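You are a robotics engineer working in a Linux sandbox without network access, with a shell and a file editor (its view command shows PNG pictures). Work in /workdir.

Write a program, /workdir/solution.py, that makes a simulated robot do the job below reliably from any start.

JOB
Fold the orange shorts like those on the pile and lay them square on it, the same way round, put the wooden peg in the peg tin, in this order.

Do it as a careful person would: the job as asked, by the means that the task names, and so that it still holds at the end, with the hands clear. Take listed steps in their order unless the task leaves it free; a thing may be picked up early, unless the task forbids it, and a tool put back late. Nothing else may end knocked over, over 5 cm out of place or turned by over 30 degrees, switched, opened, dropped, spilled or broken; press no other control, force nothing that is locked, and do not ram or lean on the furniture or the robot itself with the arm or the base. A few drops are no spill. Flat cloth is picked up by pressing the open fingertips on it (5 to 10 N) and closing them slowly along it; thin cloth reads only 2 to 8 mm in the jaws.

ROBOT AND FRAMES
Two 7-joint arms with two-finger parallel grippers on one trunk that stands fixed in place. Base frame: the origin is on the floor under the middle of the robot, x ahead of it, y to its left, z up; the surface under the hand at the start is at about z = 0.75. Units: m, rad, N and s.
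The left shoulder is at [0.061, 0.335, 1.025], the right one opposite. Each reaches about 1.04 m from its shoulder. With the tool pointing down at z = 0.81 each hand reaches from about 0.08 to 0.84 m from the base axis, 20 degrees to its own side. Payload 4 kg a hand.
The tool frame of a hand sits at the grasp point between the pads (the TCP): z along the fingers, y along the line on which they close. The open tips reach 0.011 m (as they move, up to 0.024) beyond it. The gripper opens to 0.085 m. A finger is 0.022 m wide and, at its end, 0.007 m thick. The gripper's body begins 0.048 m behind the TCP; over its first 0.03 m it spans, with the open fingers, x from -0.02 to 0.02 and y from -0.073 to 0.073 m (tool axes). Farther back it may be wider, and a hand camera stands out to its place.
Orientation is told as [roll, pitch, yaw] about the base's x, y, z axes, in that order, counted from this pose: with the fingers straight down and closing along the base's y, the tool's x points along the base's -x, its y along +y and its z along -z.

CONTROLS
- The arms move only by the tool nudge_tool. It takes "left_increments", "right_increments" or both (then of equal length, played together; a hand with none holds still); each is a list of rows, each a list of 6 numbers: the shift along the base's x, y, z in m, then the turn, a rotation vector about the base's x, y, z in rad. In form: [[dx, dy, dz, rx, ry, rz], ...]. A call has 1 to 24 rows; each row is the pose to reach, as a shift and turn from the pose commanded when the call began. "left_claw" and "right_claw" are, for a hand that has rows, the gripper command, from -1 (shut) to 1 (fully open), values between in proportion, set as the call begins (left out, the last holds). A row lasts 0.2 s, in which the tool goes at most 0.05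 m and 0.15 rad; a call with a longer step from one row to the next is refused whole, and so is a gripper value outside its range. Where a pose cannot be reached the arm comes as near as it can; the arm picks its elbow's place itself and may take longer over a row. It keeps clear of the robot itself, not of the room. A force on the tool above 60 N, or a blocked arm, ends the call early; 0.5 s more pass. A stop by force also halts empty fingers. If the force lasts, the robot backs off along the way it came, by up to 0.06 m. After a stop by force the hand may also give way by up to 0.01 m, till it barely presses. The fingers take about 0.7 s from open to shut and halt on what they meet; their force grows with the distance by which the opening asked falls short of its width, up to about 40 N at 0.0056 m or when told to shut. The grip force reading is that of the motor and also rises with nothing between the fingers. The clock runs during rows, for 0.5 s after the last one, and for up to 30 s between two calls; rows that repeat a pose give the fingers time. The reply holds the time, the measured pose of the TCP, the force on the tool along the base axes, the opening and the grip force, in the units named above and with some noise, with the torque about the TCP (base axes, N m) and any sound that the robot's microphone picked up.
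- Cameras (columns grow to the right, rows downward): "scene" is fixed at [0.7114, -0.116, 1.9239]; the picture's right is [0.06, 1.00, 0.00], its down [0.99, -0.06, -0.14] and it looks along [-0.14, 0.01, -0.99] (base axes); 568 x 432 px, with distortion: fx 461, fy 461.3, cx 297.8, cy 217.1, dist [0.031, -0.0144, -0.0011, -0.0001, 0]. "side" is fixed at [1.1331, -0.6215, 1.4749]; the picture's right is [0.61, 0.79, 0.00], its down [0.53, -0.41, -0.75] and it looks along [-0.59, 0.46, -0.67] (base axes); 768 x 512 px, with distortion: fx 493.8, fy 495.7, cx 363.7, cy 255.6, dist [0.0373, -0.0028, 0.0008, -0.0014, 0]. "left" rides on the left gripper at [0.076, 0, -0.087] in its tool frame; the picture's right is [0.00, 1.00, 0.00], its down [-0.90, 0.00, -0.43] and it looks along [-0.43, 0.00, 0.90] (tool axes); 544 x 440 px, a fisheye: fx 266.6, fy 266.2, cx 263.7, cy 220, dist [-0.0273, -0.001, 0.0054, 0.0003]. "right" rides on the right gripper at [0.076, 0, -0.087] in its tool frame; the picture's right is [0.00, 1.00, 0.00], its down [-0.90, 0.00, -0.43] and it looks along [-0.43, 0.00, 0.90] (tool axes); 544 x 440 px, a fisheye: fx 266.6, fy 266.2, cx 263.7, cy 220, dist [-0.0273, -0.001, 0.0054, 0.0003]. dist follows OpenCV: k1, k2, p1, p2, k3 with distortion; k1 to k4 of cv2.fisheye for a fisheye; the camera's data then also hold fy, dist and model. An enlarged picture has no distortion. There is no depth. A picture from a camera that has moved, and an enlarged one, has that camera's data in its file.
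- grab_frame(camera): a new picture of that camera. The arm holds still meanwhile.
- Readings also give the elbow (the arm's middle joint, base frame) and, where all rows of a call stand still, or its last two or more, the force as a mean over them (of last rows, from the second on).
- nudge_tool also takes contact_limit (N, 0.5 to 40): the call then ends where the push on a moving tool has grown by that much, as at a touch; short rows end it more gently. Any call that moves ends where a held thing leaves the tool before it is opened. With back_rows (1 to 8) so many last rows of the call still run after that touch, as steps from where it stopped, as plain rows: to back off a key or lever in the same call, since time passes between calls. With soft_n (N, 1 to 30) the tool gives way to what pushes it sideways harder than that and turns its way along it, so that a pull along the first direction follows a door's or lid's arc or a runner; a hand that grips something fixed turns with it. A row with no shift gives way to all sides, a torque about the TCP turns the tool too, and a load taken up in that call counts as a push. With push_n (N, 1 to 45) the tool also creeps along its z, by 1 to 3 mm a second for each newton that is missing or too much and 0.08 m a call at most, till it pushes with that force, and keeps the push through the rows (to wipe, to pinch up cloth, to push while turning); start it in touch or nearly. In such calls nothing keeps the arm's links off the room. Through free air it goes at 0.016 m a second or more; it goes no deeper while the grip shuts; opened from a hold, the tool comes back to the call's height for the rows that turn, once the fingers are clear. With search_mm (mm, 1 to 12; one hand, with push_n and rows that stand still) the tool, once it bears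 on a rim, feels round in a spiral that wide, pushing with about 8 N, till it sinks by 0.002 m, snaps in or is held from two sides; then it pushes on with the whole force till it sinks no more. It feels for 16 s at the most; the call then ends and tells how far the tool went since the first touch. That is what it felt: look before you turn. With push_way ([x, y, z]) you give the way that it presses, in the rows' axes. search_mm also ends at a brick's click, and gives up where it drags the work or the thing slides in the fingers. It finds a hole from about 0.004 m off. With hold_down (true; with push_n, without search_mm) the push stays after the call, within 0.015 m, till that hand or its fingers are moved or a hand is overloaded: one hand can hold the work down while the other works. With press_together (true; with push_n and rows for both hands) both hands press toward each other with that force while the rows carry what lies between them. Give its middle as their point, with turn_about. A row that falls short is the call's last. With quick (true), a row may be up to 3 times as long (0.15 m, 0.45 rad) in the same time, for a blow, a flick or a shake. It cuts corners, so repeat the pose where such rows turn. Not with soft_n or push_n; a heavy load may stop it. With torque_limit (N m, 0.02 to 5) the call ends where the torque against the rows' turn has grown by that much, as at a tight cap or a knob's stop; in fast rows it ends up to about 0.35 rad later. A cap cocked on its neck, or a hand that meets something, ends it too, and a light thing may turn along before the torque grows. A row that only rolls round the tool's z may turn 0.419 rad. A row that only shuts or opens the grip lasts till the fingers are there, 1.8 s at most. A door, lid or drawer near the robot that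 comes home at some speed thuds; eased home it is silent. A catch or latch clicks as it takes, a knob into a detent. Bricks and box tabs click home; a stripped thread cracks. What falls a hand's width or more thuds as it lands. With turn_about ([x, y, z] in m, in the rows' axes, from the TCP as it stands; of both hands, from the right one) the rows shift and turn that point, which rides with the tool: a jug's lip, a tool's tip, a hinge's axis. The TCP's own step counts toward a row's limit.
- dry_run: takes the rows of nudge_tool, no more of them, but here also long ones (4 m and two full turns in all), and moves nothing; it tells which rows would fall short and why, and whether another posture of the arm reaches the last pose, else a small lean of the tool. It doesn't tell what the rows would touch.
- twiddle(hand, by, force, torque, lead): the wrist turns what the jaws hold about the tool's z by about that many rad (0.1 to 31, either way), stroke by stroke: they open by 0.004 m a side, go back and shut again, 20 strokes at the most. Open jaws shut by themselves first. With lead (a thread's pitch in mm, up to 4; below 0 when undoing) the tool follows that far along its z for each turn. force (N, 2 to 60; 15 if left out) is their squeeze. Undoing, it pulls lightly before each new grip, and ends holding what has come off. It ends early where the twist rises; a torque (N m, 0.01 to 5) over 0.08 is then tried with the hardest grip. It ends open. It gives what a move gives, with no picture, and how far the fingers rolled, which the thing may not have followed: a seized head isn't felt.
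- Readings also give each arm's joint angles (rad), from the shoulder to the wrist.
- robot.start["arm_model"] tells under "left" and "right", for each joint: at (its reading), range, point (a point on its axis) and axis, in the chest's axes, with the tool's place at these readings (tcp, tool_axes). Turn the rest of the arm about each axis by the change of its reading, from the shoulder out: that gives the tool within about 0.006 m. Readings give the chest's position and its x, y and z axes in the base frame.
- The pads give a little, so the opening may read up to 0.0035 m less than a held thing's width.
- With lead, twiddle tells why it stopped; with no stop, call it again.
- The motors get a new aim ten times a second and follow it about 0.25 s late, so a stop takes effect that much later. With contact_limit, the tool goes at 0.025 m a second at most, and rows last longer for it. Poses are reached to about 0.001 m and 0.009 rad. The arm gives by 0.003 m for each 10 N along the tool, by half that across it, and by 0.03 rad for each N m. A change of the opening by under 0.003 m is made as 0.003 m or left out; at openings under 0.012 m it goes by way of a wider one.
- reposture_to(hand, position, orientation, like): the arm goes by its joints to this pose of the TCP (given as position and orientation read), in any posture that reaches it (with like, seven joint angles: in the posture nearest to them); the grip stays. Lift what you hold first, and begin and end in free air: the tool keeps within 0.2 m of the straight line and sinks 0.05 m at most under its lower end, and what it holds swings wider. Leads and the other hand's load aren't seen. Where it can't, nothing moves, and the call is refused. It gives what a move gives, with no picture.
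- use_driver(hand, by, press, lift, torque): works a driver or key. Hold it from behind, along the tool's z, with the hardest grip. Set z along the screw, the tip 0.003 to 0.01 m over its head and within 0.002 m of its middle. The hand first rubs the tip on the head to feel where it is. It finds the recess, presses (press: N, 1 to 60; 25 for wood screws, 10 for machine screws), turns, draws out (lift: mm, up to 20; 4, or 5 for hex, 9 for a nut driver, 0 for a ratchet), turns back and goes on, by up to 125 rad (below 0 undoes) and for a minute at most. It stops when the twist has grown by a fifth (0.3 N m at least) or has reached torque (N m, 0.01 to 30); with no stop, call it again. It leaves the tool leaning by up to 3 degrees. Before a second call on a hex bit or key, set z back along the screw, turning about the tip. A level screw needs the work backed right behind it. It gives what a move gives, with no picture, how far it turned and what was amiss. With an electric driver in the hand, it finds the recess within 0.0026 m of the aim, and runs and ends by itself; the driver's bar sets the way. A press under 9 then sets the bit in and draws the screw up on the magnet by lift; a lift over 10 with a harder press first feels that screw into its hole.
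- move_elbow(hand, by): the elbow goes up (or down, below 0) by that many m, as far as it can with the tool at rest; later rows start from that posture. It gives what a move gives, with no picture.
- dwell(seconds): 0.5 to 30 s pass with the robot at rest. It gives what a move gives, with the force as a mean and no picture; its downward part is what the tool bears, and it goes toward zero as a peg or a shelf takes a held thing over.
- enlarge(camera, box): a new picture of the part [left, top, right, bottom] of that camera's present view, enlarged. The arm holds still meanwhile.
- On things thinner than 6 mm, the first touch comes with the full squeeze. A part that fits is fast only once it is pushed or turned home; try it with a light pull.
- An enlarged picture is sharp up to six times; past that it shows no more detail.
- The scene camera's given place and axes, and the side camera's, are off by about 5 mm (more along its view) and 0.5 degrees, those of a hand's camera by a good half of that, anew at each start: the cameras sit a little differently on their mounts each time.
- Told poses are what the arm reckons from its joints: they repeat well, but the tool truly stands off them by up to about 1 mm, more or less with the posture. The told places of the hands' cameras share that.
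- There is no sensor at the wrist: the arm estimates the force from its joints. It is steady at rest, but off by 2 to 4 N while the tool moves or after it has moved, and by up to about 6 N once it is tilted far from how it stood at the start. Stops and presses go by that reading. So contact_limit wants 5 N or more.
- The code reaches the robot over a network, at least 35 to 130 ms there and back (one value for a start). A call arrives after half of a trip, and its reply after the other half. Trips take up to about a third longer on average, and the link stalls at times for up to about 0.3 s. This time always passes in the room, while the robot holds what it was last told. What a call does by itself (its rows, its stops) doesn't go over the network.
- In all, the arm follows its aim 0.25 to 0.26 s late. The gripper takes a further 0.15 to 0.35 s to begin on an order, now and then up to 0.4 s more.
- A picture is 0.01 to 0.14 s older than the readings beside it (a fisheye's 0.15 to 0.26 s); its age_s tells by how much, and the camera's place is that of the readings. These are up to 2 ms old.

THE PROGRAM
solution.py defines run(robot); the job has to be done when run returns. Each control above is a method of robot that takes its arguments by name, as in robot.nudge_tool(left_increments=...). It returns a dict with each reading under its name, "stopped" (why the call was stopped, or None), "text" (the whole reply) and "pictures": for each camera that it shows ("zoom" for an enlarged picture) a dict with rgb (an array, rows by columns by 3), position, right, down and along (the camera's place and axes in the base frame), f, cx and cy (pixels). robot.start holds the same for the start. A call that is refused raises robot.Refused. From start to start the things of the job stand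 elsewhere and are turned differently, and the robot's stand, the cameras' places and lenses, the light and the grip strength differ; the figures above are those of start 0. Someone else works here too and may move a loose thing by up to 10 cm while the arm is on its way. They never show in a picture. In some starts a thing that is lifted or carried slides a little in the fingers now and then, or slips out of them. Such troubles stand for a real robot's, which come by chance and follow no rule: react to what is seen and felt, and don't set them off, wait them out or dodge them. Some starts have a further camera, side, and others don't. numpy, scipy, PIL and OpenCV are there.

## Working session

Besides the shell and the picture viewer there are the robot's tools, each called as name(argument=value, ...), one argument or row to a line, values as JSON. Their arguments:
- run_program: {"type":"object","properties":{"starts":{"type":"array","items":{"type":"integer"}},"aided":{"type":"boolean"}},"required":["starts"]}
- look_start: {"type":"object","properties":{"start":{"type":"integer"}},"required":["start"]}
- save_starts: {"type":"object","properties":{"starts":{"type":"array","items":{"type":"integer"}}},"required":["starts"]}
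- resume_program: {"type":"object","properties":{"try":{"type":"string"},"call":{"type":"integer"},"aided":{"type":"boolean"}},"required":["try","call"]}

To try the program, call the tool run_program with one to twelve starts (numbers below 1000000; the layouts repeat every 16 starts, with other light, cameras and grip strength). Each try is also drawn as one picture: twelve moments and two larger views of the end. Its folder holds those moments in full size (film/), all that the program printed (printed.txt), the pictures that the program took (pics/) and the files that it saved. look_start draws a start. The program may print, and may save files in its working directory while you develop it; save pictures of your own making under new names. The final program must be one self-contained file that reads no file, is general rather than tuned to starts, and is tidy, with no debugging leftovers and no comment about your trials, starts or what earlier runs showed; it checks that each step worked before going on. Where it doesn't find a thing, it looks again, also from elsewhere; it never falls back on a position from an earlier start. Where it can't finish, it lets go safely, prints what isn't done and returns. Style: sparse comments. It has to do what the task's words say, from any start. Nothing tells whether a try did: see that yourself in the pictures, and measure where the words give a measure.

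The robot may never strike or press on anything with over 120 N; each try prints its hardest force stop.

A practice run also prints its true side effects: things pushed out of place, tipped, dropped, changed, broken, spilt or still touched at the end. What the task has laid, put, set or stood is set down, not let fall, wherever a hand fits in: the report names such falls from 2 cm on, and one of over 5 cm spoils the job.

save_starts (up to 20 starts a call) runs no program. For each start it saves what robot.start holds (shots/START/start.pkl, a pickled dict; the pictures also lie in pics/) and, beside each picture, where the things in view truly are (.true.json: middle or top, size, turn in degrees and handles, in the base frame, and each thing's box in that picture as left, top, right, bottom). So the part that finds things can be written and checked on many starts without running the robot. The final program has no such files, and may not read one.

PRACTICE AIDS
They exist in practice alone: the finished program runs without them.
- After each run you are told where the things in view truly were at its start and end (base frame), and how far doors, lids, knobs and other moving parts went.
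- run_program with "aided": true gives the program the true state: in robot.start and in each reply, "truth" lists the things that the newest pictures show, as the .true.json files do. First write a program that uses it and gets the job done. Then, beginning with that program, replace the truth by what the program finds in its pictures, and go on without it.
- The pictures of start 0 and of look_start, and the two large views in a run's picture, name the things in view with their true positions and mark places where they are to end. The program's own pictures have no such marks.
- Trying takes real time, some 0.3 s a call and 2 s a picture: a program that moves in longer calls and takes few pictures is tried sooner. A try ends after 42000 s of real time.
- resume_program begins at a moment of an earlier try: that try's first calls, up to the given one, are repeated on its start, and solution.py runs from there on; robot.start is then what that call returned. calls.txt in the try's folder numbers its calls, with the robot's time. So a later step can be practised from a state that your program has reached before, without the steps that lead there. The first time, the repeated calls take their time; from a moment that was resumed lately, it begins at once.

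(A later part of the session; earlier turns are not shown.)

```bash
cd /workdir; cat dev/parts/b_see.py
```

```text
class Picture:
    def __init__(self, pic):
        self.rgb = np.asarray(pic["rgb"])
        self.p = np.array(pic["position"], float)
        self.r = np.array([pic["right"], pic["down"], pic["along"]], float)
        self.f = np.array([pic["f"], pic.get("fy", pic["f"])], float)
        self.c = np.array([pic["cx"], pic["cy"]], float)

    def flat(self, xy=GRID, z=TABLE):
        """The picture laid on the heights z, and where it shows them rather than the fingers."""
        v = ((np.dstack([xy, np.full(xy.shape[:2], z)]) - self.p) @ self.r.T).astype(np.float32)
        tan = v[..., :2] / np.maximum(v[..., 2:], 1e-3)
        uv = (tan * self.f + self.c).astype(np.float32)
        step = np.linalg.norm(xy[0, 1] - xy[0, 0]) * self.f[0] / (self.p[2] - np.min(z))
        rgb = cv2.GaussianBlur(self.rgb, (0, 0), 0.35 * step) if step > 1.5 else self.rgb
        rgb = cv2.remap(rgb, uv[..., 0], uv[..., 1], cv2.INTER_LINEAR)
        inside = ((uv > 1) & (uv < np.array(self.rgb.shape[1::-1]) - 2)).all(-1)
        across, down = np.abs(tan[..., 0]), tan[..., 1]
        fingers = (down > 0.7) | (down > 0.12) & (across > 0.27) & (across < 0.45 + 1.1 * down)
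        return rgb, inside & ~fingers


def grow(mask, n):
    return cv2.dilate(mask.astype(np.uint8), cv2.getStructuringElement(cv2.MORPH_ELLIPSE, (2 * n + 1,) * 2)) > 0


def shrink(mask, n):
    return ~grow(~mask, n)


def area_of(mask):
    return mask.sum() * RES ** 2


def blobs(mask):
    n, labels, stats, _ = cv2.connectedComponentsWithStats(mask.astype(np.uint8))
    return [labels == k + 1 for k in np.argsort(-stats[1:, 4])[:12]]


def solid(mask):
    """The largest blob, with its small holes filled."""
    if not mask.any():
        return mask
    mask = blobs(mask)[0]
    for hole in blobs(~mask)[1:]:
        if area_of(hole) < 0.001:
            mask |= hole
    return mask


def tint(rgb):
    """Colour against that of the wood, the brightest thing on the table: log red/green and log green/blue."""
    light = np.log(cv2.GaussianBlur(rgb.astype(np.float32), (0, 0), 0.6) + 4)
    rg, gb = light[..., 0] - light[..., 1], light[..., 1] - light[..., 2]
    shown = rgb[::4, ::4][rgb[::4, ::4, 1] > 30]
    bright = np.minimum(np.percentile(shown, 80, axis=0) if len(shown) else 255, [255, 200, 0])
    wood = (rgb >= 0.82 * bright).all(-1) & ~grow(rgb[..., 0] > CLIPPED, 1) & (gb > 0.22) & (rg > 0.03)
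    if wood.sum() < 200:
        return rg - 0.2, gb - 0.38
    wood &= rg < np.percentile(rg[wood], 30) + 0.12
    return rg - np.median(rg[wood]), gb - np.median(gb[wood])


def is_orange(rgb):
    rg, gb = tint(rgb)
    least = np.where(rgb[..., 0] > CLIPPED, 0.045, 0.11)
    return (rg - 0.6 * gb > least) & (rg > least - 0.02) & (gb > -0.14) & (rgb[..., 0] > 35)


def is_green(rgb):
    rg, gb = tint(rgb)
    return (rg < -0.16) & (gb > -0.2) & (rgb[..., 1] > 30) & (rgb[..., 0] < 225)


def is_blue(rgb):
    rg, gb = tint(rgb)
    return (rg + gb < -0.8) & (rgb[..., 2] > 40)


def agreed(views, test):
    """Where the colour test holds in every view that shows the place."""
    yes, no = np.zeros((2,) + GRID.shape[:2], bool)
    for rgb, valid in views:
        mask = test(rgb)
        yes |= mask & valid
        no |= ~mask & valid
    return grow(shrink(yes & ~no, 1), 1)


def cell(pts):
    return (np.asarray(pts) - ORIGIN) / RES


def paint(outline):
    mask = np.zeros(GRID.shape[:2], np.uint8)
    return cv2.fillPoly(mask, [np.round(cell(outline)[:, ::-1] * 16).astype(np.int32)], 1, shift=4) > 0


def distance(mask):
    """Signed distance to the mask's edge in m, below 0 inside it."""
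    inner, outer = (cv2.distanceTransform(m.astype(np.uint8), cv2.DIST_L2, 5) for m in (mask, ~mask))
    return RES * np.where(mask, 0.5 - inner, outer - 0.5)


def sample(field, pts):
    return map_coordinates(field, np.moveaxis(cell(pts), -1, 0), order=1, mode="nearest")


def placed(poses, pts):
    c, s = np.cos(poses[:, 2:]), np.sin(poses[:, 2:])
    return np.stack([poses[:, :1] + c * pts[:, 0] - s * pts[:, 1], poses[:, 1:2] + s * pts[:, 0] + c * pts[:, 1]], -1)


def fit(dist, edge, poses, inner=None, scale=0.01):
    """The pose that best lays the edge points on a blob's edge (and the inner ones inside it), and its misfit, 0 to 1."""
    poses = np.array(poses, float)
    pts = edge if inner is None else np.vstack([edge, inner])
    free = np.arange(len(pts)) >= len(edge)
    slopes = np.gradient(cv2.GaussianBlur(dist, (0, 0), 1.5), RES)
    for s in np.geomspace(4 * scale, scale, 14):
        p = placed(poses, pts)
        r = sample(dist, p)
        gx, gy = (sample(g, p) for g in slopes)
        arm = p - poses[:, None, :2]
        jac = np.stack([gx, gy, gy * arm[..., 0] - gx * arm[..., 1]], -1)
        w = np.where(free & (r < 0), 0, 1 / (1 + (r / s) ** 2) ** 2)
        normal = np.einsum("npi,np,npj->nij", jac, w, jac) + np.diag([0.05, 0.05, 0.005])
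        poses -= np.linalg.solve(normal, np.einsum("npi,np->ni", jac, w * r)[..., None])[..., 0]
    r = sample(dist, placed(poses, pts))
    r = np.where(free, np.maximum(r, 0), r)
    misfit = (r * r / (r * r + scale * scale)).sum(1) / len(edge)
    k = np.argmin(misfit)
    return np.r_[poses[k, :2], wrap(poses[k, 2])], float(misfit[k])


def fit_shape(mask, shape, angles=np.arange(0, 2 * PI, PI / 12)):
    edge = along(shape, closed=True)
    middle = GRID[mask].mean(0)
    poses = [np.r_[middle - place(np.array([0, 0, a]), edge.mean(0)), a] for a in angles]
    return fit(distance(mask), edge, poses)


def strays(mask, outline):
    """How far the blob falls short of the outline at the worst, and how far it sticks out of it."""
    return float(sample(distance(mask), along(outline, 0.01, closed=True)).max()), float(distance(paint(outline))[mask].max())


class Tip:
    """A corner of the cloth's outline; cover is the share of a disc around it that the cloth fills."""

    def __init__(self, p, inward, cover):
        self.p, self.inward, self.cover = p, inward, cover


def tips(mask, radius=0.04):
    n = int(radius / RES)
    i, j = np.mgrid[-n:n + 1, -n:n + 1]
    disc = (i * i + j * j <= n * n).astype(np.float32)
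    disc /= disc.sum()
    rim = max(cv2.findContours(mask.astype(np.uint8), cv2.RETR_EXTERNAL, cv2.CHAIN_APPROX_NONE)[0], key=len)[:, 0]
    rim = rim[:, 1], rim[:, 0]
    cover, di, dj = (cv2.filter2D(mask.astype(np.float32), -1, disc * np.float32(w))[rim] for w in (1, i, j))
    found = []
    for k in np.argsort(cover):
        if cover[k] > 0.47:
            break
        if all(norm(GRID[rim][k] - t.p) > radius for t in found):
            found.append(Tip(GRID[rim][k], unit([di[k], dj[k]]), float(cover[k])))
    return found


class Cloth:
    """The outline of the shorts on the table, from one or two views."""

    def __init__(self, views, within=None):
        seen = [is_orange(rgb) & valid for rgb, valid in views]
        anywhere = np.any(seen, 0) if within is None else np.any(seen, 0) & within
        dists = [distance(solid(grow(shrink(anywhere & (own | ~valid), 1), 1))) for own, (_, valid) in zip(seen, views)]
        self.dist = np.maximum(np.mean(dists, 0), np.max(dists, 0) - 0.002)
        self.mask = solid(self.dist < 0)
        self.area = area_of(self.mask)
        if self.area < 0.01:
            raise Trouble("the shorts are not in view")
        self.rim = GRID[self.mask & ~shrink(self.mask, 1)]
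        self.middle = GRID[self.mask].mean(0)
        self.tips = tips(self.mask)

    def corner(self, near, outward, radius=0.06):
        """The point of the outline around near that juts out farthest."""
        gaps = np.linalg.norm(self.rim - near, axis=1)
        rim = self.rim[gaps <= max(radius, gaps.min())]
        return Tip(rim[np.argmax(rim @ outward)], -outward, 0.25)

    def waist(self, near):
        """The pose of the waistband, if it lies along the outline near that pose, and the misfit."""
        starts = [near + [dx, dy, da] for dx in (0, 0.08) for dy in (-0.04, 0, 0.04) for da in (-0.15, 0.15)]
        edge = along([[0.16, 0.232], WAIST, WAIST * [1, -1], [0.16, -0.232]])
        inner = [[u, v] for u in (0.06, 0.14, 0.22) for v in (-0.16, -0.08, 0, 0.08, 0.16)] + [[0.3, -0.2], [0.3, 0.2]]
        return fit(self.dist, edge, starts, np.array(inner), 0.014)

    def between_legs(self, lie):
        """The bare table between the legs, from the crotch on, as rows of u, middle and width."""
        across = np.arange(-0.14, 0.14, 0.002)
        rows = []
        for u in np.arange(0.22, 0.52, 0.005):
            bare = sample(self.dist, place(lie, np.c_[np.full(len(across), u), across])) > 0
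            if not bare.any():
                rows = []
                continue
            runs = np.cumsum(~bare)
            nearest = np.argmin(np.where(bare, np.abs(across - (rows[-1][1] if rows else 0)), 1))
            run = across[bare & (runs == runs[nearest])]
            if run[0] == across[0] or run[-1] == across[-1]:
                break
            rows.append((u, run.mean(), run[-1] - run[0] + 0.002))
        return np.reshape(rows, (-1, 3))


def box_of(pts):
    """Middle, length, width and direction of the tightest rectangle around the points."""
    middle, (a, b), angle = cv2.minAreaRect(np.float32(pts * 1000))
    return np.array(middle) / 1000, max(a, b) / 1000, min(a, b) / 1000, np.radians(angle) + (PI / 2 if a < b else 0)


def patch(middle, half, res):
    steps = np.arange(-half, half, res)
    return middle[:2] + np.stack(np.meshgrid(steps, steps, indexing="ij"), -1)


def shift_between(a, b, most=25):
    """By how many cells the detail of picture a has moved in picture b; None if that is unclear."""
    a, b = (np.log(rgb[..., 1].astype(np.float32) + 10) for rgb in (a, b))
    a, b = (cv2.GaussianBlur(v, (0, 0), 1) - cv2.GaussianBlur(v, (0, 0), 3) for v in (a, b))
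    match = cv2.matchTemplate(b, a[most:-most, most:-most], cv2.TM_CCOEFF_NORMED)
    peak = np.array(np.unravel_index(np.argmax(match), match.shape))
    rivals = match.copy()
    rivals[max(peak[0] - 4, 0):peak[0] + 5, max(peak[1] - 4, 0):peak[1] + 5] = 0
    log("MATCH %.2f rival %.2f" % (match.max(), rivals.max()), peak - most)  #D
    return peak - most if match.max() > max(0.3, rivals.max() + 0.03) else None


def peg_shapes(picture, middle, half):
    """Peg-sized spots of sharp detail on the soft grain of the wood: (score, middle, direction)."""
    xy = patch(middle, half, 0.001)
    rgb, valid = picture.flat(xy, TABLE + 0.007)
    valid &= ~grow(shrink(is_orange(rgb) | is_blue(rgb) | is_green(rgb), 4), 14)
    light = np.log(rgb[..., 1].astype(np.float32) + 10)
    sharp = np.abs(cv2.GaussianBlur(light, (0, 0), 0.8) - cv2.GaussianBlur(light, (0, 0), 2.0))
    sharp = cv2.GaussianBlur(sharp, (0, 0), 2.0) * shrink(valid, 6)
    if not sharp.any():
        return []
    floor = np.median(sharp[sharp > 0])
    found = []
    for blob in blobs(shrink(grow(sharp > 3 * floor, 3), 3)):
        core = blob & (sharp > 0.4 * np.percentile(sharp[blob], 95))
        centre, length, width, angle = box_of(xy[core])
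        score = float(sharp[core].mean() / floor)
        if score > 13 and 0.055 < length < 0.1 and 0.008 < width < 0.04:
            found.append((score, centre, angle))
    return found


def tin_in(picture, xy=GRID):
    rgb, valid = picture.flat(xy, TABLE + 0.028)
    for blob in blobs(grow(is_blue(rgb) & valid & (xy[..., 0] > 0.22), 1)):
        middle, length, width, angle = box_of(xy[blob])
        if 0.085 < length < 0.125 and 0.06 < width < 0.1:
            return np.r_[middle, angle]
    return None


def peg_in(picture, tin):
    """The pose of the peg if it shows against the tin, and whether it lies within its walls."""
    xy = patch(tin, 0.07, 0.001)
    rgb, _ = picture.flat(xy, TABLE + 0.02)
    rg, gb = tint(rgb)
    room = (TIN[0] - np.abs(local(tin, xy))).min(-1)
    wood = grow(shrink((rg + gb > -0.52) & (room > 0.001), 2), 2)
    for blob in blobs(wood):
        middle, length, width, angle = box_of(xy[blob])
        if length > 0.04 and room[blob].max() > 0.015:
            log("  blob %.3f %.3f room %.4f" % (length, width, room[blob].min()))  #D
            return np.r_[middle, angle], length > 0.055 and room[blob].min() > 0.003
    return None, False
```

```bash
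cd /workdir; cat dev/parts/a_geom.py dev/parts/c_rig.py; cat /tmp/ed.py; ls dev; ls
```

```text
"""Spread the orange shorts, fold them like those on the pile, lay them on it, and put the peg in the tin."""
import time  #D
import pickle  #D
from contextlib import suppress

import cv2
import numpy as np
from scipy.ndimage import map_coordinates
from scipy.spatial.transform import Rotation

PI = np.pi
HANDS = ("left", "right")
SIDE = {"left": 1.0, "right": -1.0}
OTHER = {"left": "right", "right": "left"}
DOWN = np.diag([-1.0, 1.0, -1.0])
UP = np.array([0.0, 0.0, 1.0])
TABLE = 0.75
UPPER, FORE, PALM = 0.4207, 0.3144, 0.3095
LIMIT = np.array([3.054, 2.199, 3.054, 2.53, 3.054, 2.042, 3.054])
SHOULDER = {h: np.array([0.06, 0.33 * SIDE[h], 1.025]) for h in HANDS}
CAMERA = np.array([0.076, 0, -0.087])
CAMERA_AXES = np.array([[0, 1, 0], [-0.9, 0, -0.43], [-0.43, 0, 0.9]])

# The flat shorts: u runs from the waistband to the hems, v across; one half is waist, hip, hem, inseam, crotch.
HALF = np.array([[0, 0], [0, 0.187], [0.04, 0.188], [0.1, 0.224], [0.16, 0.25], [0.28, 0.277], [0.31, 0.292],
                 [0.46, 0.3], [0.465, 0.055], [0.275, 0]])
WHOLE = np.vstack([HALF[1:], HALF[-2:0:-1] * [1, -1]])
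WAIST = HALF[1]
# Folded shorts: origin where the two folds meet, first axis along the lengthwise fold to the waistband.
FOLDED = np.array([[0.003, 0], [0.268, 0], [0.263, -0.188], [0.225, -0.191], [0.195, -0.21], [0.193, -0.283],
                   [0.181, -0.298], [0.03, -0.282], [-0.003, -0.265]])
PILE_TOP = TABLE + 0.032
BOX = np.array([[1, 1], [1, -1], [-1, -1], [-1, 1]])
PILE_BOX = BOX * [0.138, 0.156] + [0.132, -0.151]
# Where the hands pinch the halved shorts for the cross fold, and where they take these points on the pile.
RIDGE = {"left": np.array([0.264, 0.03]), "right": np.array([0.268, 0.238])}
RIDGE_LAID = np.array([[0.02, -0.031], [0.014, -0.242]])
TIN, PEG = BOX * [0.05, 0.038], BOX * [0.036, 0.009]

CLIPPED = 251
RES = 0.0025
ORIGIN = np.array([0.18, -0.9])
GRID = ORIGIN + RES * np.stack(np.meshgrid(np.arange(372), np.arange(720), indexing="ij"), -1)


class Trouble(Exception):
    """A step did not go as planned."""


def log(*a):  #D
    with open("log.txt", "a") as f:  #D
        print(*a, file=f)  #D
#D
#D
def rotv(v):
    return Rotation.from_rotvec(v).as_matrix()


def turn_between(a, b):
    return Rotation.from_matrix(b @ a.T).as_rotvec()


def norm(v):
    return float(np.linalg.norm(v))


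def lacking(have, want):
    return np.maximum(want - have, 0) ** 2


def unit(v):
    return np.asarray(v, float) / max(norm(v), 1e-9)


def wrap(a):
    return (a + PI) % (2 * PI) - PI


def heading(v):
    return float(np.arctan2(v[1], v[0]))


def way(a):
    return np.array([np.cos(a), np.sin(a)])


def at(p, z):
    return np.array([p[0], p[1], z])


def place(pose, pts):
    """Points given in the frame pose = (x, y, angle), in the base frame."""
    c, s = way(pose[2])
    return np.asarray(pts, float) @ np.array([[c, s], [-s, c]]) + pose[:2]


def local(pose, pts):
    c, s = way(pose[2])
    return (np.asarray(pts, float) - pose[:2]) @ np.array([[c, -s], [s, c]])


def along(line, step=0.015, closed=False):
    line = np.vstack([line, line[:1]]) if closed else np.asarray(line)
    s = np.r_[0, np.cumsum(np.linalg.norm(np.diff(line, axis=0), axis=1))]
    t = np.linspace(0, s[-1], int(s[-1] / step) + 2)
    return np.stack([np.interp(t, s, c) for c in line.T], 1)


def frame(q):
    """Axes of a tool at the pose q = (x, y, z, yaw, lean toward x, lean toward y)."""
    return rotv([q[5], -q[4], 0]) @ rotv([0, 0, q[3]]) @ DOWN


def pose(p, z, yaw=PI, lean=(0, 0)):
    return np.r_[p[0], p[1], z, yaw, lean]


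def raised(q, dz):
    return q + [0, 0, dz, 0, 0, 0]


def shifted(q, xy):
    return q + np.r_[xy[:2], 0, 0, 0, 0]


def natural_yaw(hand, p):
    return PI + heading(np.asarray(p)[:2] - SHOULDER[hand][:2])


def over(p, height, yaw=PI):
    """The pose from which a hand's camera has p, height below it, in the clear part of its view."""
    return pose(np.asarray(p)[:2] + 0.067 * way(yaw), TABLE + height - 0.095, yaw, -0.1 * way(yaw))


def parked(hand):
    return pose((0.45, 0.55 * SIDE[hand]), 1.12)


def tip_length(gap):
    return float(np.sqrt(0.0572 ** 2 - (gap / 2 - 0.006) ** 2) - 0.0329)


def zyz(m):
    return (np.arctan2(m[:, 1, 2], m[:, 0, 2]), np.arccos(np.clip(m[:, 2, 2], -1, 1)),
            np.arctan2(m[:, 2, 1], -m[:, 2, 0]))


def wrist(q):
    return q[:3] - PALM * frame(q)[:, 2]


def posture(hand, goal):
    """Room left to the joint limits, joint angles and elbow of an arm whose tool is at goal."""
    s, r = SIDE[hand], frame(goal)
    w = wrist(goal) - SHOULDER[hand]
    slack = (UPPER + FORE - 0.008 - norm(w)) * 8
    d = np.clip(norm(w), 0.12, UPPER + FORE - 0.002)
    u = unit(w)
    q4 = np.arccos((d * d - UPPER ** 2 - FORE ** 2) / (2 * UPPER * FORE))
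    a = np.arccos((d * d + UPPER ** 2 - FORE ** 2) / (2 * UPPER * d))
    up = unit(np.array([-0.3, 0, 1]) - u * (u @ [-0.3, 0, 1]))
    psi = np.linspace(-1.2, 1.2, 25)
    e = np.cos(psi)[:, None] * up + np.sin(psi)[:, None] * np.cross(u, up)
    z = np.cos(a) * u + np.sin(a) * e
    y = np.cross(e, u)
    upper = np.stack([np.cross(y, z), y, z], 2)
    a1, q2, a3 = zyz(upper)
    a5, q6, a7 = zyz((upper @ rotv([0, q4, 0])).transpose(0, 2, 1) @ r @ np.diag([-1.0, -1, 1]))
    q = np.stack([-s * a1, q2, s * a3, q4 + 0 * q2, s * a5, q6, s * a7], 1)
    flip = q.copy()
    flip[:, 4], flip[:, 5], flip[:, 6] = wrap(q[:, 4] + PI), -q6, wrap(q[:, 6] + PI)
    q = np.where((np.abs(q[:, 4]) > 2.2)[:, None], flip, q)
    room = np.minimum((LIMIT - np.abs(q)).min(1), slack)
    k = np.argmax(np.minimum(room, 0.4) - 0.1 * psi ** 2)
    return room[k], q[k], SHOULDER[hand] + UPPER * z[k]


def room_at(hand, q):
    beyond = norm(wrist(q) - SHOULDER[hand]) - UPPER - FORE
    return -0.064 - 8 * beyond if beyond > 0 else posture(hand, q)[0]


def ease(hand, q):
    """q, leant toward or away from the shoulder by as little as makes it reachable."""
    out = q[:2] - SHOULDER[hand][:2]
    leans = np.arange(0, 1.6, 0.06) if norm(wrist(q) - SHOULDER[hand]) > 0.33 else -np.arange(0, 0.9, 0.06)
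    best = None
    for a in leans:
        leant = q + np.r_[0, 0, 0, 0, a * unit(out)]
        room = room_at(hand, leant)
        if room >= 0.09:
            return leant
        if best is None or room > best[0]:
            best = room, leant
    return best[1]


def arm_gap(poses):
    """Least distance between the middle lines of the two arms."""
    a, b = (along([SHOULDER[h], posture(h, q)[2], wrist(q), q[:3]], 0.03) for h, q in poses.items())
    return np.linalg.norm(a[:, None] - b, axis=2).min()


def apart(poses):
    """The poses, eased, with the tools leant by as little as keeps the two arms clear of each other."""
    poses = {h: ease(h, q) for h, q in poses.items()}
    while len(poses) == 2 and arm_gap(poses) < 0.18:
        leant = [(h, q + np.r_[0, 0, 0, 0, 0.1 * way(a)]) for h, q in poses.items() for a in np.arange(8) * PI / 4]
        best = max(({**poses, h: q} for h, q in leant if room_at(h, q) > 0.07), key=arm_gap, default=poses)
        if arm_gap(best) < arm_gap(poses) + 0.004:
            break
        poses = best
    return poses


def touching(p, z, yaw, lean, gap):
    """The pose whose fingertips, level and gap apart, touch the height z around p."""
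    reach, side = tip_length(gap), np.sign(lean)
    back = reach * np.sin(lean) - 0.005 * side * min(1.0, abs(lean) / 0.3)
    return pose(p - back * way(yaw), z + reach * np.cos(lean) + 0.011 * abs(np.sin(lean)), yaw, lean * way(yaw))


def roomiest(spots, yaws, z, gaps):
    """Poses for both hands to touch their spots, leant so that the arms are clear of each other."""
    options = []
    for h in HANDS:
        poses = [touching(spots[h], z, yaws[h], lean, gaps[h]) for lean in np.arange(-0.9, 0.91, 0.1)]
        options.append([q for q in poses if min(room_at(h, q), room_at(h, raised(q, 0.03))) > 0.09])
    pairs = [dict(left=a, right=b) for a in options[0] for b in options[1]]
    if not pairs:
        raise Trouble("the cloth is out of reach")
    return max(pairs, key=lambda g: min(arm_gap(g), 0.2) - 0.04 * sum(norm(q[4:]) ** 2 for q in g.values()))


def least_lean(hand, p, z, yaw, gap, most=0.7):
    side = np.sign(way(yaw) @ (p - SHOULDER[hand][:2]))
    for lean in np.arange(0, most + 0.01, 0.05):
        q = touching(p, z, yaw, side * lean, gap)
        if room_at(hand, raised(q, 0.04)) > 0.09 and room_at(hand, q) > 0.09:
            return q
    return None


class Rig:
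    """The arms, grippers and hand cameras."""

    def __init__(self, robot):
        self.robot = robot
        self.last = robot.start
        self.camera_off = {h: np.zeros(2) for h in HANDS}
        self.truth = None  #D

    def call(self, control, **args):
        try:
            return getattr(self.robot, control)(**args)
        except self.robot.Refused as refusal:
            raise Trouble(str(refusal)) from None

    def place(self, h):
        return np.array(self.last[h + "_position"], float)

    def axes(self, h):
        return Rotation.from_euler("xyz", self.last[h + "_orientation"]).as_matrix() @ DOWN

    def pose(self, h):
        p, r = self.place(h), self.axes(h)
        lean = unit(r[:2, 2]) * np.arccos(np.clip(-r[2, 2], -1, 1))
        upright = rotv([-lean[1], lean[0], 0]) @ r @ DOWN
        middle = natural_yaw(h, p)
        return np.r_[p, middle + wrap(heading(upright[:, 0]) - middle), lean]

    def width(self, h):
        return self.last[h + "_gripper_width"]

    def rows(self, h, path):
        p0, r0 = self.place(h), self.axes(h)
        p, r, rows = p0, r0, []
        for q in path:
            shift, turn = q[:3] - p, turn_between(r, frame(q))
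            p = p + shift * min(1.0, 0.049 / max(norm(shift), 1e-9))
            r = rotv(turn * min(1.0, 0.147 / max(norm(turn), 1e-9))) @ r
            rows.append([float(v) for v in np.r_[p - p0, turn_between(r0, r)]])
        return rows

    def play(self, paths, gaps=None, **options):
        """Runs the paths, a pose a row; gaps are the openings to set as they begin."""
        count = len(next(iter(paths.values())))
        calls = -(-count // 24)
        for k in range(calls):
            part = {h: path[k * count // calls:(k + 1) * count // calls] for h, path in paths.items()}
            args = {h + "_increments": self.rows(h, path) for h, path in part.items()}
            if gaps and k == 0:
                args.update({h + "_claw": float(np.clip(g / 0.0425 - 1, -1, 1)) for h, g in gaps.items()})
            t0 = time.time()  #D
            self.last = self.call("nudge_tool", **args, **options)
            self.note("n%d %s" % (len(part[next(iter(part))]), "".join(o[0] for o in options)), t0)  #D
            if self.last["stopped"]:
                if "contact_limit" in options and "left the tool" not in self.last["stopped"]:
                    return True
                raise Trouble(self.last["stopped"])
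            if not options and any(norm(self.place(h) - path[-1][:3]) > 0.03 for h, path in part.items()):
                raise Trouble("a hand fell short")
        return False

    def go(self, goals, speed=0.045, gaps=None, rest=0, **options):
        """Moves through the poses, leaning the tools where reach asks for it. True if a touch ended it."""
        ways = {h: np.atleast_2d(g) for h, g in goals.items()}
        paths = {h: [] for h in ways}
        start = {h: self.pose(h) for h in HANDS}
        now = {h: start[h] for h in ways}
        for k in range(len(next(iter(ways.values())))):
            n = 1 + int(max(max(norm(w[k, :3] - now[h][:3]) / 0.1, abs(w[k, 3] - now[h][3]) / 0.5) for h, w in ways.items()))
            knots = [{h: now[h] + t * (w[k] - now[h]) for h, w in ways.items()} for t in np.arange(1, n + 1) / n]
            knots = [now] + [{h: ease(h, q) for h, q in poses.items()} if options else apart(poses) for poses in knots]
            if min(arm_gap({**start, **poses}) for poses in knots[1:]) < min(0.1, arm_gap(start) - 0.01):
                raise Trouble("the arms would meet")
            log("  gap %.3f" % min(arm_gap({**start, **poses}) for poses in knots[1:])) if min(arm_gap({**start, **poses}) for poses in knots[1:]) < 0.16 else None  #D
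            knots = {h: np.array([poses[h] for poses in knots]) for h in ways}
            effort = np.max([[max(norm(b[:3] - a[:3]) / speed, norm(turn_between(frame(a), frame(b))) / 0.135, 1e-3)
                              for a, b in zip(q, q[1:])] for q in knots.values()], axis=0)
            marks = np.r_[0, np.cumsum(effort)]
            steps = np.linspace(0, marks[-1], int(np.ceil(marks[-1] - 0.05)) + 1 + (marks[-1] <= 0.05))[1:]
            for h, q in knots.items():
                paths[h] += list(np.stack([np.interp(steps, marks, c) for c in q.T], 1))
                now[h] = q[-1]
        return self.play({h: path + [now[h]] * rest for h, path in paths.items()}, gaps, **options)

    def stay(self, gaps, rows=1, **options):
        self.play({h: [self.pose(h)] * rows for h in gaps}, gaps, **options)

    def repose(self, h, q):
        t0 = time.time()  #D
        self.last = self.call(
            "reposture_to", hand=h, position=[float(v) for v in q[:3]], like=[float(v) for v in posture(h, q)[1]],
            orientation=[float(v) for v in Rotation.from_matrix(frame(q) @ DOWN).as_euler("xyz")])
        self.note("repose", t0)  #D

    def zoom(self, h, pts=None, margin=0.03, z=TABLE):
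        """An enlarged picture of the points on the table, or of all that the hand's camera has ahead of it."""
        lens = self.robot.start["pictures"][h]
        rays = np.array([[-0.675, -0.75], [0.675, 0.225]])
        if pts is not None:
            pts = np.atleast_2d(pts)[:, :2]
            pts = np.vstack([pts + margin * way(a) for a in np.arange(8) * PI / 4])
            v = ((np.c_[pts, np.full(len(pts), z)] - self.place(h)) @ self.axes(h) - CAMERA) @ CAMERA_AXES.T
            off = np.linalg.norm(v[:, :2], axis=1, keepdims=True) + 1e-9
            angle = np.arctan2(off, v[:, 2:])
            rays = v[:, :2] / off * angle * (1 - 0.027 * angle ** 2)
        uv, size = lens["f"] * rays + [lens["cx"], lens["cy"]], np.array(np.shape(lens["rgb"])[1::-1])
        low = np.clip(uv.min(0), 0, size - 44)
        box = np.r_[low, np.clip(uv.max(0), low + 40, size - 1)]
        reply = self.call("enlarge", camera=h, box=[int(b) for b in box])
        self.truth = next((t for t in reply.get("truth") or [] if "own_corners" in t), self.truth)  #D
        picture = Picture(reply["pictures"]["zoom"])
        picture.p[:2] -= place(np.r_[0, 0, self.pose(h)[3]], self.camera_off[h])
        return picture

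    def align_cameras(self, spots):
        """Views a spot with each hand turned either way: the shift between the views tells how its camera is off."""
        views, turns = {h: [] for h in spots}, {h: [] for h in spots}
        for turn in (-1.3, 1.3):
            self.go({h: over(p, 0.5, natural_yaw(h, p) + turn) for h, p in spots.items()})
            for h, p in spots.items():
                views[h].append(self.zoom(h, p, 0.21).flat(patch(p, 0.145, 0.001), TABLE + 0.01)[0])
                turns[h].append(rotv(self.pose(h)[3] * UP)[:2, :2])
        for h in spots:
            shift = shift_between(*views[h])
            cv2.imwrite("align_%s.png" % h, np.hstack(views[h])[..., ::-1])  #D
            if shift is not None:
                self.camera_off[h] += np.linalg.solve(turns[h][1] - turns[h][0], 0.001 * shift)
        log("ALIGN", self.camera_off)  #D
#D
    def note(self, what, t0):  #D
        extra = [l[:150] for l in self.last["text"].split("\n") if l and not l.startswith(("clock", "left_", "right_", "chest")) and "joints allow" not in l and "mean force" not in l]  #D
        log("  %s %.0fs t%.1f" % (what, time.time() - t0, self.last["clock"]), *["%s %s w%.1f F%.0f q%.1f,%.1f" % (h[0], " ".join("%.3f" % v for v in self.place(h)), 1000 * self.width(h), norm(self.last[h + "_ft_force"]), *self.last[h + "_joint angles"][:2]) for h in HANDS], *extra)  #D
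import re
def sub(f,a,b,n=1):
    s=open(f).read(); assert s.count(a)==n,(f,a,s.count(a)); open(f,'w').write(s.replace(a,b))
def between(f,a,b,new):
    s=open(f).read(); i=s.index(a); j=s.index(b,i); open(f,'w').write(s[:i]+new+s[j:])
A,B,C,D,X=['/workdir/dev/parts/'+n for n in ('a_geom.py','b_see.py','c_rig.py','d_job.py','x_dev.py')]
__pycache__
acts.sh
base.py
big.py
build.py
cdata.py
crop.py
dry.py
exp1.py
fake.py
fake2.py
fake3.py
kin.py
looks.py
meas.py
parts
parts_009
parts_012
parts_015
parts_016
parts_017
piles.py
sheet.py
snaps.py
sol.py
solution_009.py
t1.py
t10.py
t11.py
t12.py
t13.py
t14.py
t15.py
t16.py
t17.py
t18.py
t19.py
t2.py
t20.py
t21.py
t22.py
t23.py
t24.py
t25.py
t26.py
t27.py
t3.py
t4.py
t5.py
t6.py
t7.py
t8.py
t9.py
zo.py
dev
pics
runs
shots
solution.py
start0
```

```bash
cd /workdir; sed -n 285,330p dev/parts/d_job.py; cat dev/acts.sh; cat dev/looks.py; cat dev/piles.py; cat dev/meas.py; ls runs
```

```text
                    b[:2] -= unit(out) * max(norm(out) - np.sqrt(1.0 - (b[2] - 1.025) ** 2), 0)
                for h in HANDS:
                    p = b[:2] + SIDE[h] * b[4] / 2 * way(b[3])
                    middle = natural_yaw(h, p)
                    yaw = np.clip(b[3] + self.twist[h], middle - 2.45, middle + 2.45)
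                    ways[h].append(pose(p, b[2], yaw, b[5] * way(b[3] - PI / 2) - SIDE[h] * splay * way(b[3])))
            now = goal
        self.rig.go(ways, **options)
        self.check_held(HANDS)

    def stretch(self, most):
        """Draws the hands apart until the cloth is taut; gives their distance."""
        rig = self.rig
        line = rig.place("left") - rig.place("right")
        step = unit(line[:2]) * max(most - norm(line), 0.002) / 2
        taut = rig.go({h: shifted(rig.pose(h), SIDE[h] * step) for h in HANDS}, speed=0.02, contact_limit=5)
        self.check_held(HANDS)
        log("SPAN %.3f from %.3f" % (self.bar()[4], norm(line)), taut)  #D
        return self.bar()[4] - 0.012 * taut

    def lay(self, end, angle, span, hang, drag, inward=True, floor=TABLE, lean=0.0, height=0.04, splay=0.0):
        """Lets the cloth, which hangs by (most, least), touch down and draws it out till the held edge is at end."""
        back = way(angle - PI / 2) * (1 if inward else -1)

        def bar(d, z, lean=0.0):
            return np.r_[end + d * back, floor + z, angle, span, lean]

        most, least = hang
        first = most + drag + 0.05
        self.carry([bar(first - 0.12, most + 0.06)], splay)
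        self.carry([bar(first, most + 0.04), bar(least + drag - 0.02, least - 0.03), bar(least - 0.08, least - 0.065),
                    bar(0.05, height + 0.035, lean), bar(0, height, lean)], splay)

    # Spreading

    def lift_span(self, cloth, z, span):
        now = self.bar()
        first = now[:2] + 0.7 * (cloth.middle - now[:2])
        self.carry([[min(first[0], 0.72), 0.8 * first[1], 1.1, (now[3] + PI / 2) / 2, min(now[4], span)],
                    [0.68, self.site[1], z, PI / 2, span]])

    def lay_strip(self, h):
        """Hangs the shorts from one hand and lays them out in a strip across the far part of the table."""
        rig, s = self.rig, SIDE[h]
        pile = place(self.pile, FOLDED)
        x = float(np.clip(pile[:, 0].max() + 0.14, 0.8, 0.85))
for r in runs/$1_start*; do echo -n "${r#runs/}: "; grep -E "^(ACT|TROUBLE|SPAN|LOOK [0-9]+ pile|HALF.*misfit 0.[0-3])" $r/log.txt | awk '{ if ($1=="ACT") printf " %s",$2; else if ($1=="SPAN") printf "(%s)",substr($2,2,3); else if ($1=="HALF") { for(i=1;i<=NF;i++) if($i=="misfit") printf " [%s %s %s]",$(i+1),$(i+3),$(i+5) } else if ($1=="LOOK") { for(i=1;i<=NF;i++) if($i=="excess") printf " <%s>",$(i+1) } else printf " T"}'; echo; done
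import sys,glob,pickle,re; sys.path.insert(0,'/workdir/dev')
import numpy as np,cv2
import sol as S
def load(f):
    d=pickle.load(open(f,'rb')); d['mask']=np.unpackbits(d['mask'])[:372*720].reshape(372,720)>0
    P=[]
    for v in d['pics']:
        p=S.Picture.__new__(S.Picture); p.__dict__.update(v); P.append(p)
    d['pics']=P; return d
def acts(run):
    out={};k=0
    for l in open(f'/workdir/runs/{run}/log.txt'):
        if l.startswith('LOOK'): k=int(l.split()[1]); out[k]=[]
        elif k and l.startswith(('TROUBLE','SPAN','ACT')):
            w=l.split(); out[k].append(w[1] if w[0]=='SPAN' else 'T:'+w[2][:5]+w[3][:4] if w[0]=='TROUBLE' and len(w)>3 else ' '.join(w[1:3]) if w[0]=='ACT' else w[0][:4]+(w[1][:2] if w[0] in('PULL','STRIP') else ''))
    return out
def tile(f,size=300,half=0.42,text=''):
    d=load(f); m=d['mask']; pts=S.GRID[m]; c=(pts.min(0)+pts.max(0))/2; res=2*half/size
    xy=c+np.stack(np.meshgrid((np.arange(size)-size/2)*res,(np.arange(size)-size/2)*res,indexing='ij'),-1)
    p=d['pics'][0 if c[1]>0 or len(d['pics'])<2 else 1]; im=np.ascontiguousarray(p.flat(xy,0.753)[0][...,::-1])
    px=lambda q:(int((q[1]-c[1])/res+size/2),int((q[0]-c[0])/res+size/2))
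    t=d['truth']
    if t:
        for n,q in zip('HhwW',t['own_corners']): cv2.circle(im,px(q),2,(255,255,255),-1); cv2.putText(im,n,px(q),0,0.4,(0,0,0),1)
        text='%.2f '%t['lies_open']+text
    cv2.putText(im,text,(2,12),0,0.42,(0,0,0),3); cv2.putText(im,text,(2,12),0,0.42,(255,255,0),1)
    return im
if __name__=='__main__':
    size,cols,lo,hi=map(int,sys.argv[1:5]); rows=[]
    for run in sys.argv[5:]:
        A=acts(run); ims=[tile(f,size,text='%s.%d '%(run.split('start')[1],k+1)+' '.join(A.get(k+1,[]))) for k,f in enumerate(sorted(glob.glob(f'/workdir/runs/{run}/look*.pkl'))) if lo<=k+1<=hi]
        ims+=[np.zeros((size,size,3),np.uint8)]*(-len(ims)%cols)
        rows+=[np.hstack(ims[i:i+cols]) for i in range(0,len(ims),cols)]
    cv2.imwrite('/tmp/s.png',np.vstack(rows))
import sys,glob; sys.path.insert(0,'/workdir/dev')
import numpy as np,cv2,looks,sol as S
# piles.py size cols run.start[.look] ...   packet in the pile's frame
size,cols=int(sys.argv[1]),int(sys.argv[2]); ims=[]; half=0.2
for a in sys.argv[3:]:
    w=a.split('.'); fs=sorted(glob.glob(f'/workdir/runs/{w[0]}_start{w[1]}/look*.pkl'))
    fs=[fs[int(w[2])-1]] if len(w)>2 else fs
    for f in fs:
        d=looks.load(f)
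        if 'site' in d: continue
        c=np.array([0.135,-0.15]); res=2*half/size
        uv=c+np.stack(np.meshgrid((np.arange(size)-size/2)*res,(np.arange(size)-size/2)*res,indexing='ij'),-1)
        im=np.ascontiguousarray(d['pics'][0].flat(S.place(d['pile'],uv),S.PILE_TOP+0.012)[0][...,::-1])
        px=lambda q:(int((q[1]-c[1])/res+size/2),int((q[0]-c[0])/res+size/2))
        cv2.polylines(im,[np.array([px(q) for q in S.FOLDED])],True,(255,255,255),1)
        t=d['truth']; txt=f"{w[1]}.{f[-6:-4]}"
        if t:
            for n,q in zip('HhwWn',t['own_corners']+[t['neck']]): q=px(S.local(d['pile'],q[:2])); cv2.circle(im,q,2,(255,255,255),-1); cv2.putText(im,n,q,0,0.4,(0,0,0),1)
            txt+=' top %.3f open %.2f'%(t['top_z'],t['lies_open'])
        cv2.putText(im,txt,(2,12),0,0.45,(0,0,0),3); cv2.putText(im,txt,(2,12),0,0.45,(255,255,0),1); ims.append(im)
ims+=[ims[0]*0]*(-len(ims)%cols); cv2.imwrite('/tmp/p.png',np.vstack([np.hstack(ims[i:i+cols]) for i in range(0,len(ims),cols)]))
import sys,glob,re; sys.path.insert(0,'/workdir/dev')
import numpy as np,cv2,looks,sol as S
np.set_printoptions(linewidth=200,suppress=True,precision=3)
rows=[]
print('          fold_c fold_o waist_c waist_o umax | crease_f crease_n  hem_v  hem_u | W     L    | neck u v | outer corner v')
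for a in sys.argv[1:]:
    w=a.split('.')
    for f in sorted(glob.glob(f'/workdir/runs/{w[0]}_start{w[1]}/look*.pkl')):
        d=looks.load(f)
        if 'site' in d: continue
        uv=S.patch(np.array([0.135,-0.15]),0.22,0.001); xy=S.place(d['pile'],uv)
        z=0.797 if len(d['pics'])==1 else 0.787
        m=np.all([S.is_orange(r)|~v for r,v in (p.flat(xy,z) for p in d['pics'])],0); m=S.blobs(S.grow(S.shrink(m,2),2))[0]; P=uv[m]; u,v=P.T
        def ex(c,sel,f): return f(c[sel]) if sel.any() else np.nan
        r=[ex(u,(v<-0.02)&(v>-0.06),np.min),ex(u,(v<-0.21)&(v>-0.25),np.min),ex(u,(v<-0.01)&(v>-0.04),np.max),ex(u,(v<-0.13)&(v>-0.16),np.max),u.max(),
           ex(v,(u>0.01)&(u<0.05),np.max),ex(v,u>0.21,np.max),v.min(),ex(u,(v<-0.23)&(v>-0.26),np.max),v.max()-v.min(),u.max()-u.min()]
        t=d['truth']
        if t:
            c=S.local(d['pile'],np.array(t['own_corners']+[t['neck']])[:,:2]); r+=[*c[4],c[:2,1].min(),t['top_z']]
        else: r+=[np.nan]*4
        rows.append(r); print('%s.%s'%(w[1],f[-6:-4]),(1000*np.array(r)).round(0))
rows=np.array(rows); print('mean ',(1000*np.nanmean(rows,0)).round(0)); print('sd   ',(1000*np.nanstd(rows,0)).round(0))
002_start9
003_start0
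004_start0
005_start6
006_start2
006_start4
006_start9
007_start0
007_start1
007_start10
007_start13
007_start14
007_start3
007_start4
007_start7
008_start1
008_start10
008_start11
008_start5
008_start6
008_start7
008_start8
008_start9
009_start0
009_start1
009_start10
009_start11
009_start13
009_start2
009_start3
009_start4
009_start6
009_start7
009_start8
009_start9
010_start4
011_start11
012_start0
012_start1
012_start10
012_start11
012_start2
012_start3
012_start4
012_start5
012_start6
012_start7
012_start8
012_start9
013_start0
013_start2
013_start6
013_start9
014_start1
014_start11
014_start12
014_start2
014_start6
014_start7
015_start12
015_start13
015_start14
015_start15
015_start16
015_start17
015_start18
015_start19
015_start20
015_start21
015_start22
015_start23
016_start12
016_start14
016_start15
016_start16
016_start17
016_start18
016_start20
016_start21
016_start22
016_start24
016_start25
016_start26
017_start27
017_start29
017_start32
017_start33
017_start35
017_start36
017_start37
017_start38
017_start39
017_start40
017_start41
017_start42
021_start5000
021_start5011
021_start5013
021_start5014
021_start5020
021_start5022
021_start5024
021_start5028
021_start5039
021_start5043
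021_start5044
021_start5051
022_start5011
022_start5013
022_start5014
022_start5020
023_start5013
023_start5020
024_start5000
024_start5001
024_start5011
024_start5013
024_start5014
024_start5020
024_start5022
024_start5024
024_start5025
024_start5028
024_start5031
024_start5034
```

```bash
cd /workdir; diff dev/parts_017/d_job.py dev/parts/d_job.py | grep -v '#D' | head -400
```

```text
12d11
25c24
<             if agreed(views, is_orange).sum() * RES ** 2 > 0.01:
---
>             if area_of(agreed(views, is_orange)) > 0.01:
30,31c29,34
<         heights = np.where(self.pile_dist < 0, PILE_TOP + 0.008, TABLE + 0.003)
<         cloth = Cloth([p.flat(z=heights) for p in pictures], grow(rough.mask, 20))
---
>         cloth = Cloth([self.top_view(p) for p in pictures], grow(rough.mask, 20))
>         if self.pile_moved([p.flat(z=PILE_TOP) for p in wide], 0.02):
>             with suppress(Trouble):
>                 self.find_pile()
>                 self.choose_sites()
37a41,47
>     def top_view(self, picture):
>         """The picture laid on the table and the pile, but for the strip that the pile hides."""
>         on_pile = self.pile_dist < 0
>         rgb, valid = picture.flat(z=np.where(on_pile, PILE_TOP + 0.008, TABLE + 0.003))
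>         passing = GRID + (picture.p[:2] - GRID) * (PILE_TOP + 0.018 - TABLE) / (picture.p[2] - TABLE)
>         return rgb, valid & (on_pile | (sample(self.pile_dist, passing) > 0))
> 
47,51c57,60
<         near = None if self.pile is None else place(self.pile, FOLDED).mean(0)
<         for spot in self.viewpoints("right", near, 0.5):
<             picture = self.rig.zoom("right", spot, 0.26, PILE_TOP) if spot is near else self.rig.zoom("right")
<             green = solid(agreed([picture.flat(z=PILE_TOP)], is_green) & (GRID[..., 0] > 0.24))
<             if green.sum() * RES ** 2 < 0.03:
---
>         self.unwind()
>         for _ in self.viewpoints("right", None if self.pile is None else place(self.pile, FOLDED).mean(0), 0.5):
>             green = solid(agreed([self.rig.zoom("right").flat(z=PILE_TOP)], is_green) & (GRID[..., 0] > 0.22))
>             if not 0.03 < area_of(green) < 0.1:
55c64
<             if misfit < 0.35:
---
>             if misfit < 0.3:
60a70,73
>     def pile_moved(self, views, margin):
>         """Whether green shows beyond the margin around the place where the pile was found."""
>         return area_of(agreed(views, is_green) & (self.pile_dist > margin) & (self.pile_dist < margin + 0.025)) > 0.001
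> 
95c108
<             try:
---
>             with suppress(Trouble):
97,98d109
<             except Trouble:
<                 continue
198,199c209,210
<     def press(self, grips, gaps, clear, force=6):
<         """Sets the fingertips on the cloth, feeling for it from clear above."""
---
>     def press(self, grips, gaps, force=6):
>         """Sets the fingertips on the cloth, feeling for it over the last stretch."""
205c216
<                        raised(q, clear + 0.06), raised(q, clear)]
---
>                        raised(q, 0.1), raised(q, 0.045)]
210c221
<     def pinch(self, grips, gaps, clear=0.04, force=6):
---
>     def pinch(self, grips, gaps, force=6):
214c225
<         self.press(grips, gaps, clear, force)
---
>         self.press(grips, gaps, force)
367,371c378
<         # A narrow pinch takes only the upper layer, which opens folded shorts.
<         peel = self.moves[-1] in ("halve", "pile")
<         gap = 0.028 if peel else 0.045
<         if not peel and not self.repeated("ends", 3):
---
>         if not self.repeated("ends", 3):
375,381c382,384
<         options = []
<         for t in sorted(cloth.tips, key=rank.get)[:4]:
<             for h in HANDS:
<                 grip = self.grip_on(h, t, cloth, gap=gap)
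<                 if grip:
<                     options.append((rank[t] + 0.1 * grip[0], h, grip[1]))
<         _, h, q = min(options or self.inner_grips(cloth, gap), key=lambda o: o[0])
---
>         grips = [(rank[t], h, self.grip_on(h, t, cloth)) for t in sorted(cloth.tips, key=rank.get)[:4] for h in HANDS]
>         options = [(order + 0.1 * grip[0], h, grip[1]) for order, h, grip in grips if grip]
>         _, h, q = min(options or self.inner_grips(cloth), key=lambda o: o[0])
383,384c386,387
<         self.pinch({h: q}, {h: gap}, clear=0.05)
---
>         self.pinch({h: q}, {h: 0.045})
387c390
<     def inner_grips(self, cloth, gap):
---
>     def inner_grips(self, cloth):
389c392
<         grips = [(h, self.grip_on(h, Tip(p, way(0), 1), cloth, gap=gap)) for h in HANDS
---
>         grips = [(h, self.grip_on(h, Tip(p, way(0), 1), cloth)) for h in HANDS
415c418
<         self.press({"right": q}, {"right": 0.02}, 0.015)
---
>         self.press({"right": q}, {"right": 0.02})
422c425
<         self.pinch(grips, gaps, clear=0.02, force=10.5)
---
>         self.pinch(grips, gaps, force=10)
429c432
<         rows = rows[(rows[:, 0] > 0.315) & (rows[:, 0] < min(rows[-1, 0] - 0.025, 0.4))]
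---
>         rows = rows[(rows[:, 0] > 0.315) & (rows[:, 0] < min(rows[-1, 0] - 0.025, 0.412))]
475d477
<         self.unwind()
502,503c504
<         pile_moved = (agreed(views, is_green) & (np.abs(self.pile_dist - 0.02) < 0.012)).sum() * RES ** 2 > 0.001
<         excess = max(beyond.max() - 0.012, -beyond.min() - 0.018, np.abs(beyond.sum(0)).max() - 0.017, short - 0.02, out - 0.022)
---
>         excess = max(beyond.max() - 0.011, -beyond.min() - 0.02, np.abs(beyond.sum(0)).max() - 0.017, short - 0.02, out - 0.022)
505c506
---
507,513c508
<         return not pile_moved and excess < np.interp(self.packets, (1, 2, 4), (0, 0.001, 0.005))
< 
---
>         return excess < np.interp(self.packets, (1, 2, 4), (0, 0.001, 0.005)) and not self.pile_moved(views, 0.008)
539,545c534,536
<             if (crotch and misfit < 0.2 or laid and misfit < 0.35) and not self.repeated("waist", 3):
<                 if self.lay_by_waist(cloth, lie):
<                     return
<             if misfit < 0.3 and self.moves[-1] == "ends" and not self.repeated("ends", 3):
<                 ends = [cloth.corner(p, unit(p - cloth.middle)) for p in self.left_at]
<                 if len(ends) == 2 and self.take_ends(cloth, *ends):
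<                     return
---
>             waistband = misfit < (0.37 if crotch or laid else 0.15)
>             if waistband and not self.repeated("waist", 3) and self.lay_by_waist(cloth, lie):
>                 return
550,551d540
556d544
564,573d551
577c555
<     def take_peg(self, peg, floor):
---
>     def take_peg(self, peg):
581c559
<         rig.go({"left": [raised(grip, 0.1), raised(grip, floor - TABLE + 0.015)]}, gaps={"left": 0.036})
---
>         rig.go({"left": [raised(grip, 0.1), raised(grip, 0.045)]}, gaps={"left": 0.036})
612c590
<                 self.set_peg(self.take_peg(self.peg, TABLE) if peg is None else self.take_peg(peg, PILE_TOP))
---
>                 self.set_peg(self.take_peg(self.peg if peg is None else peg))
```

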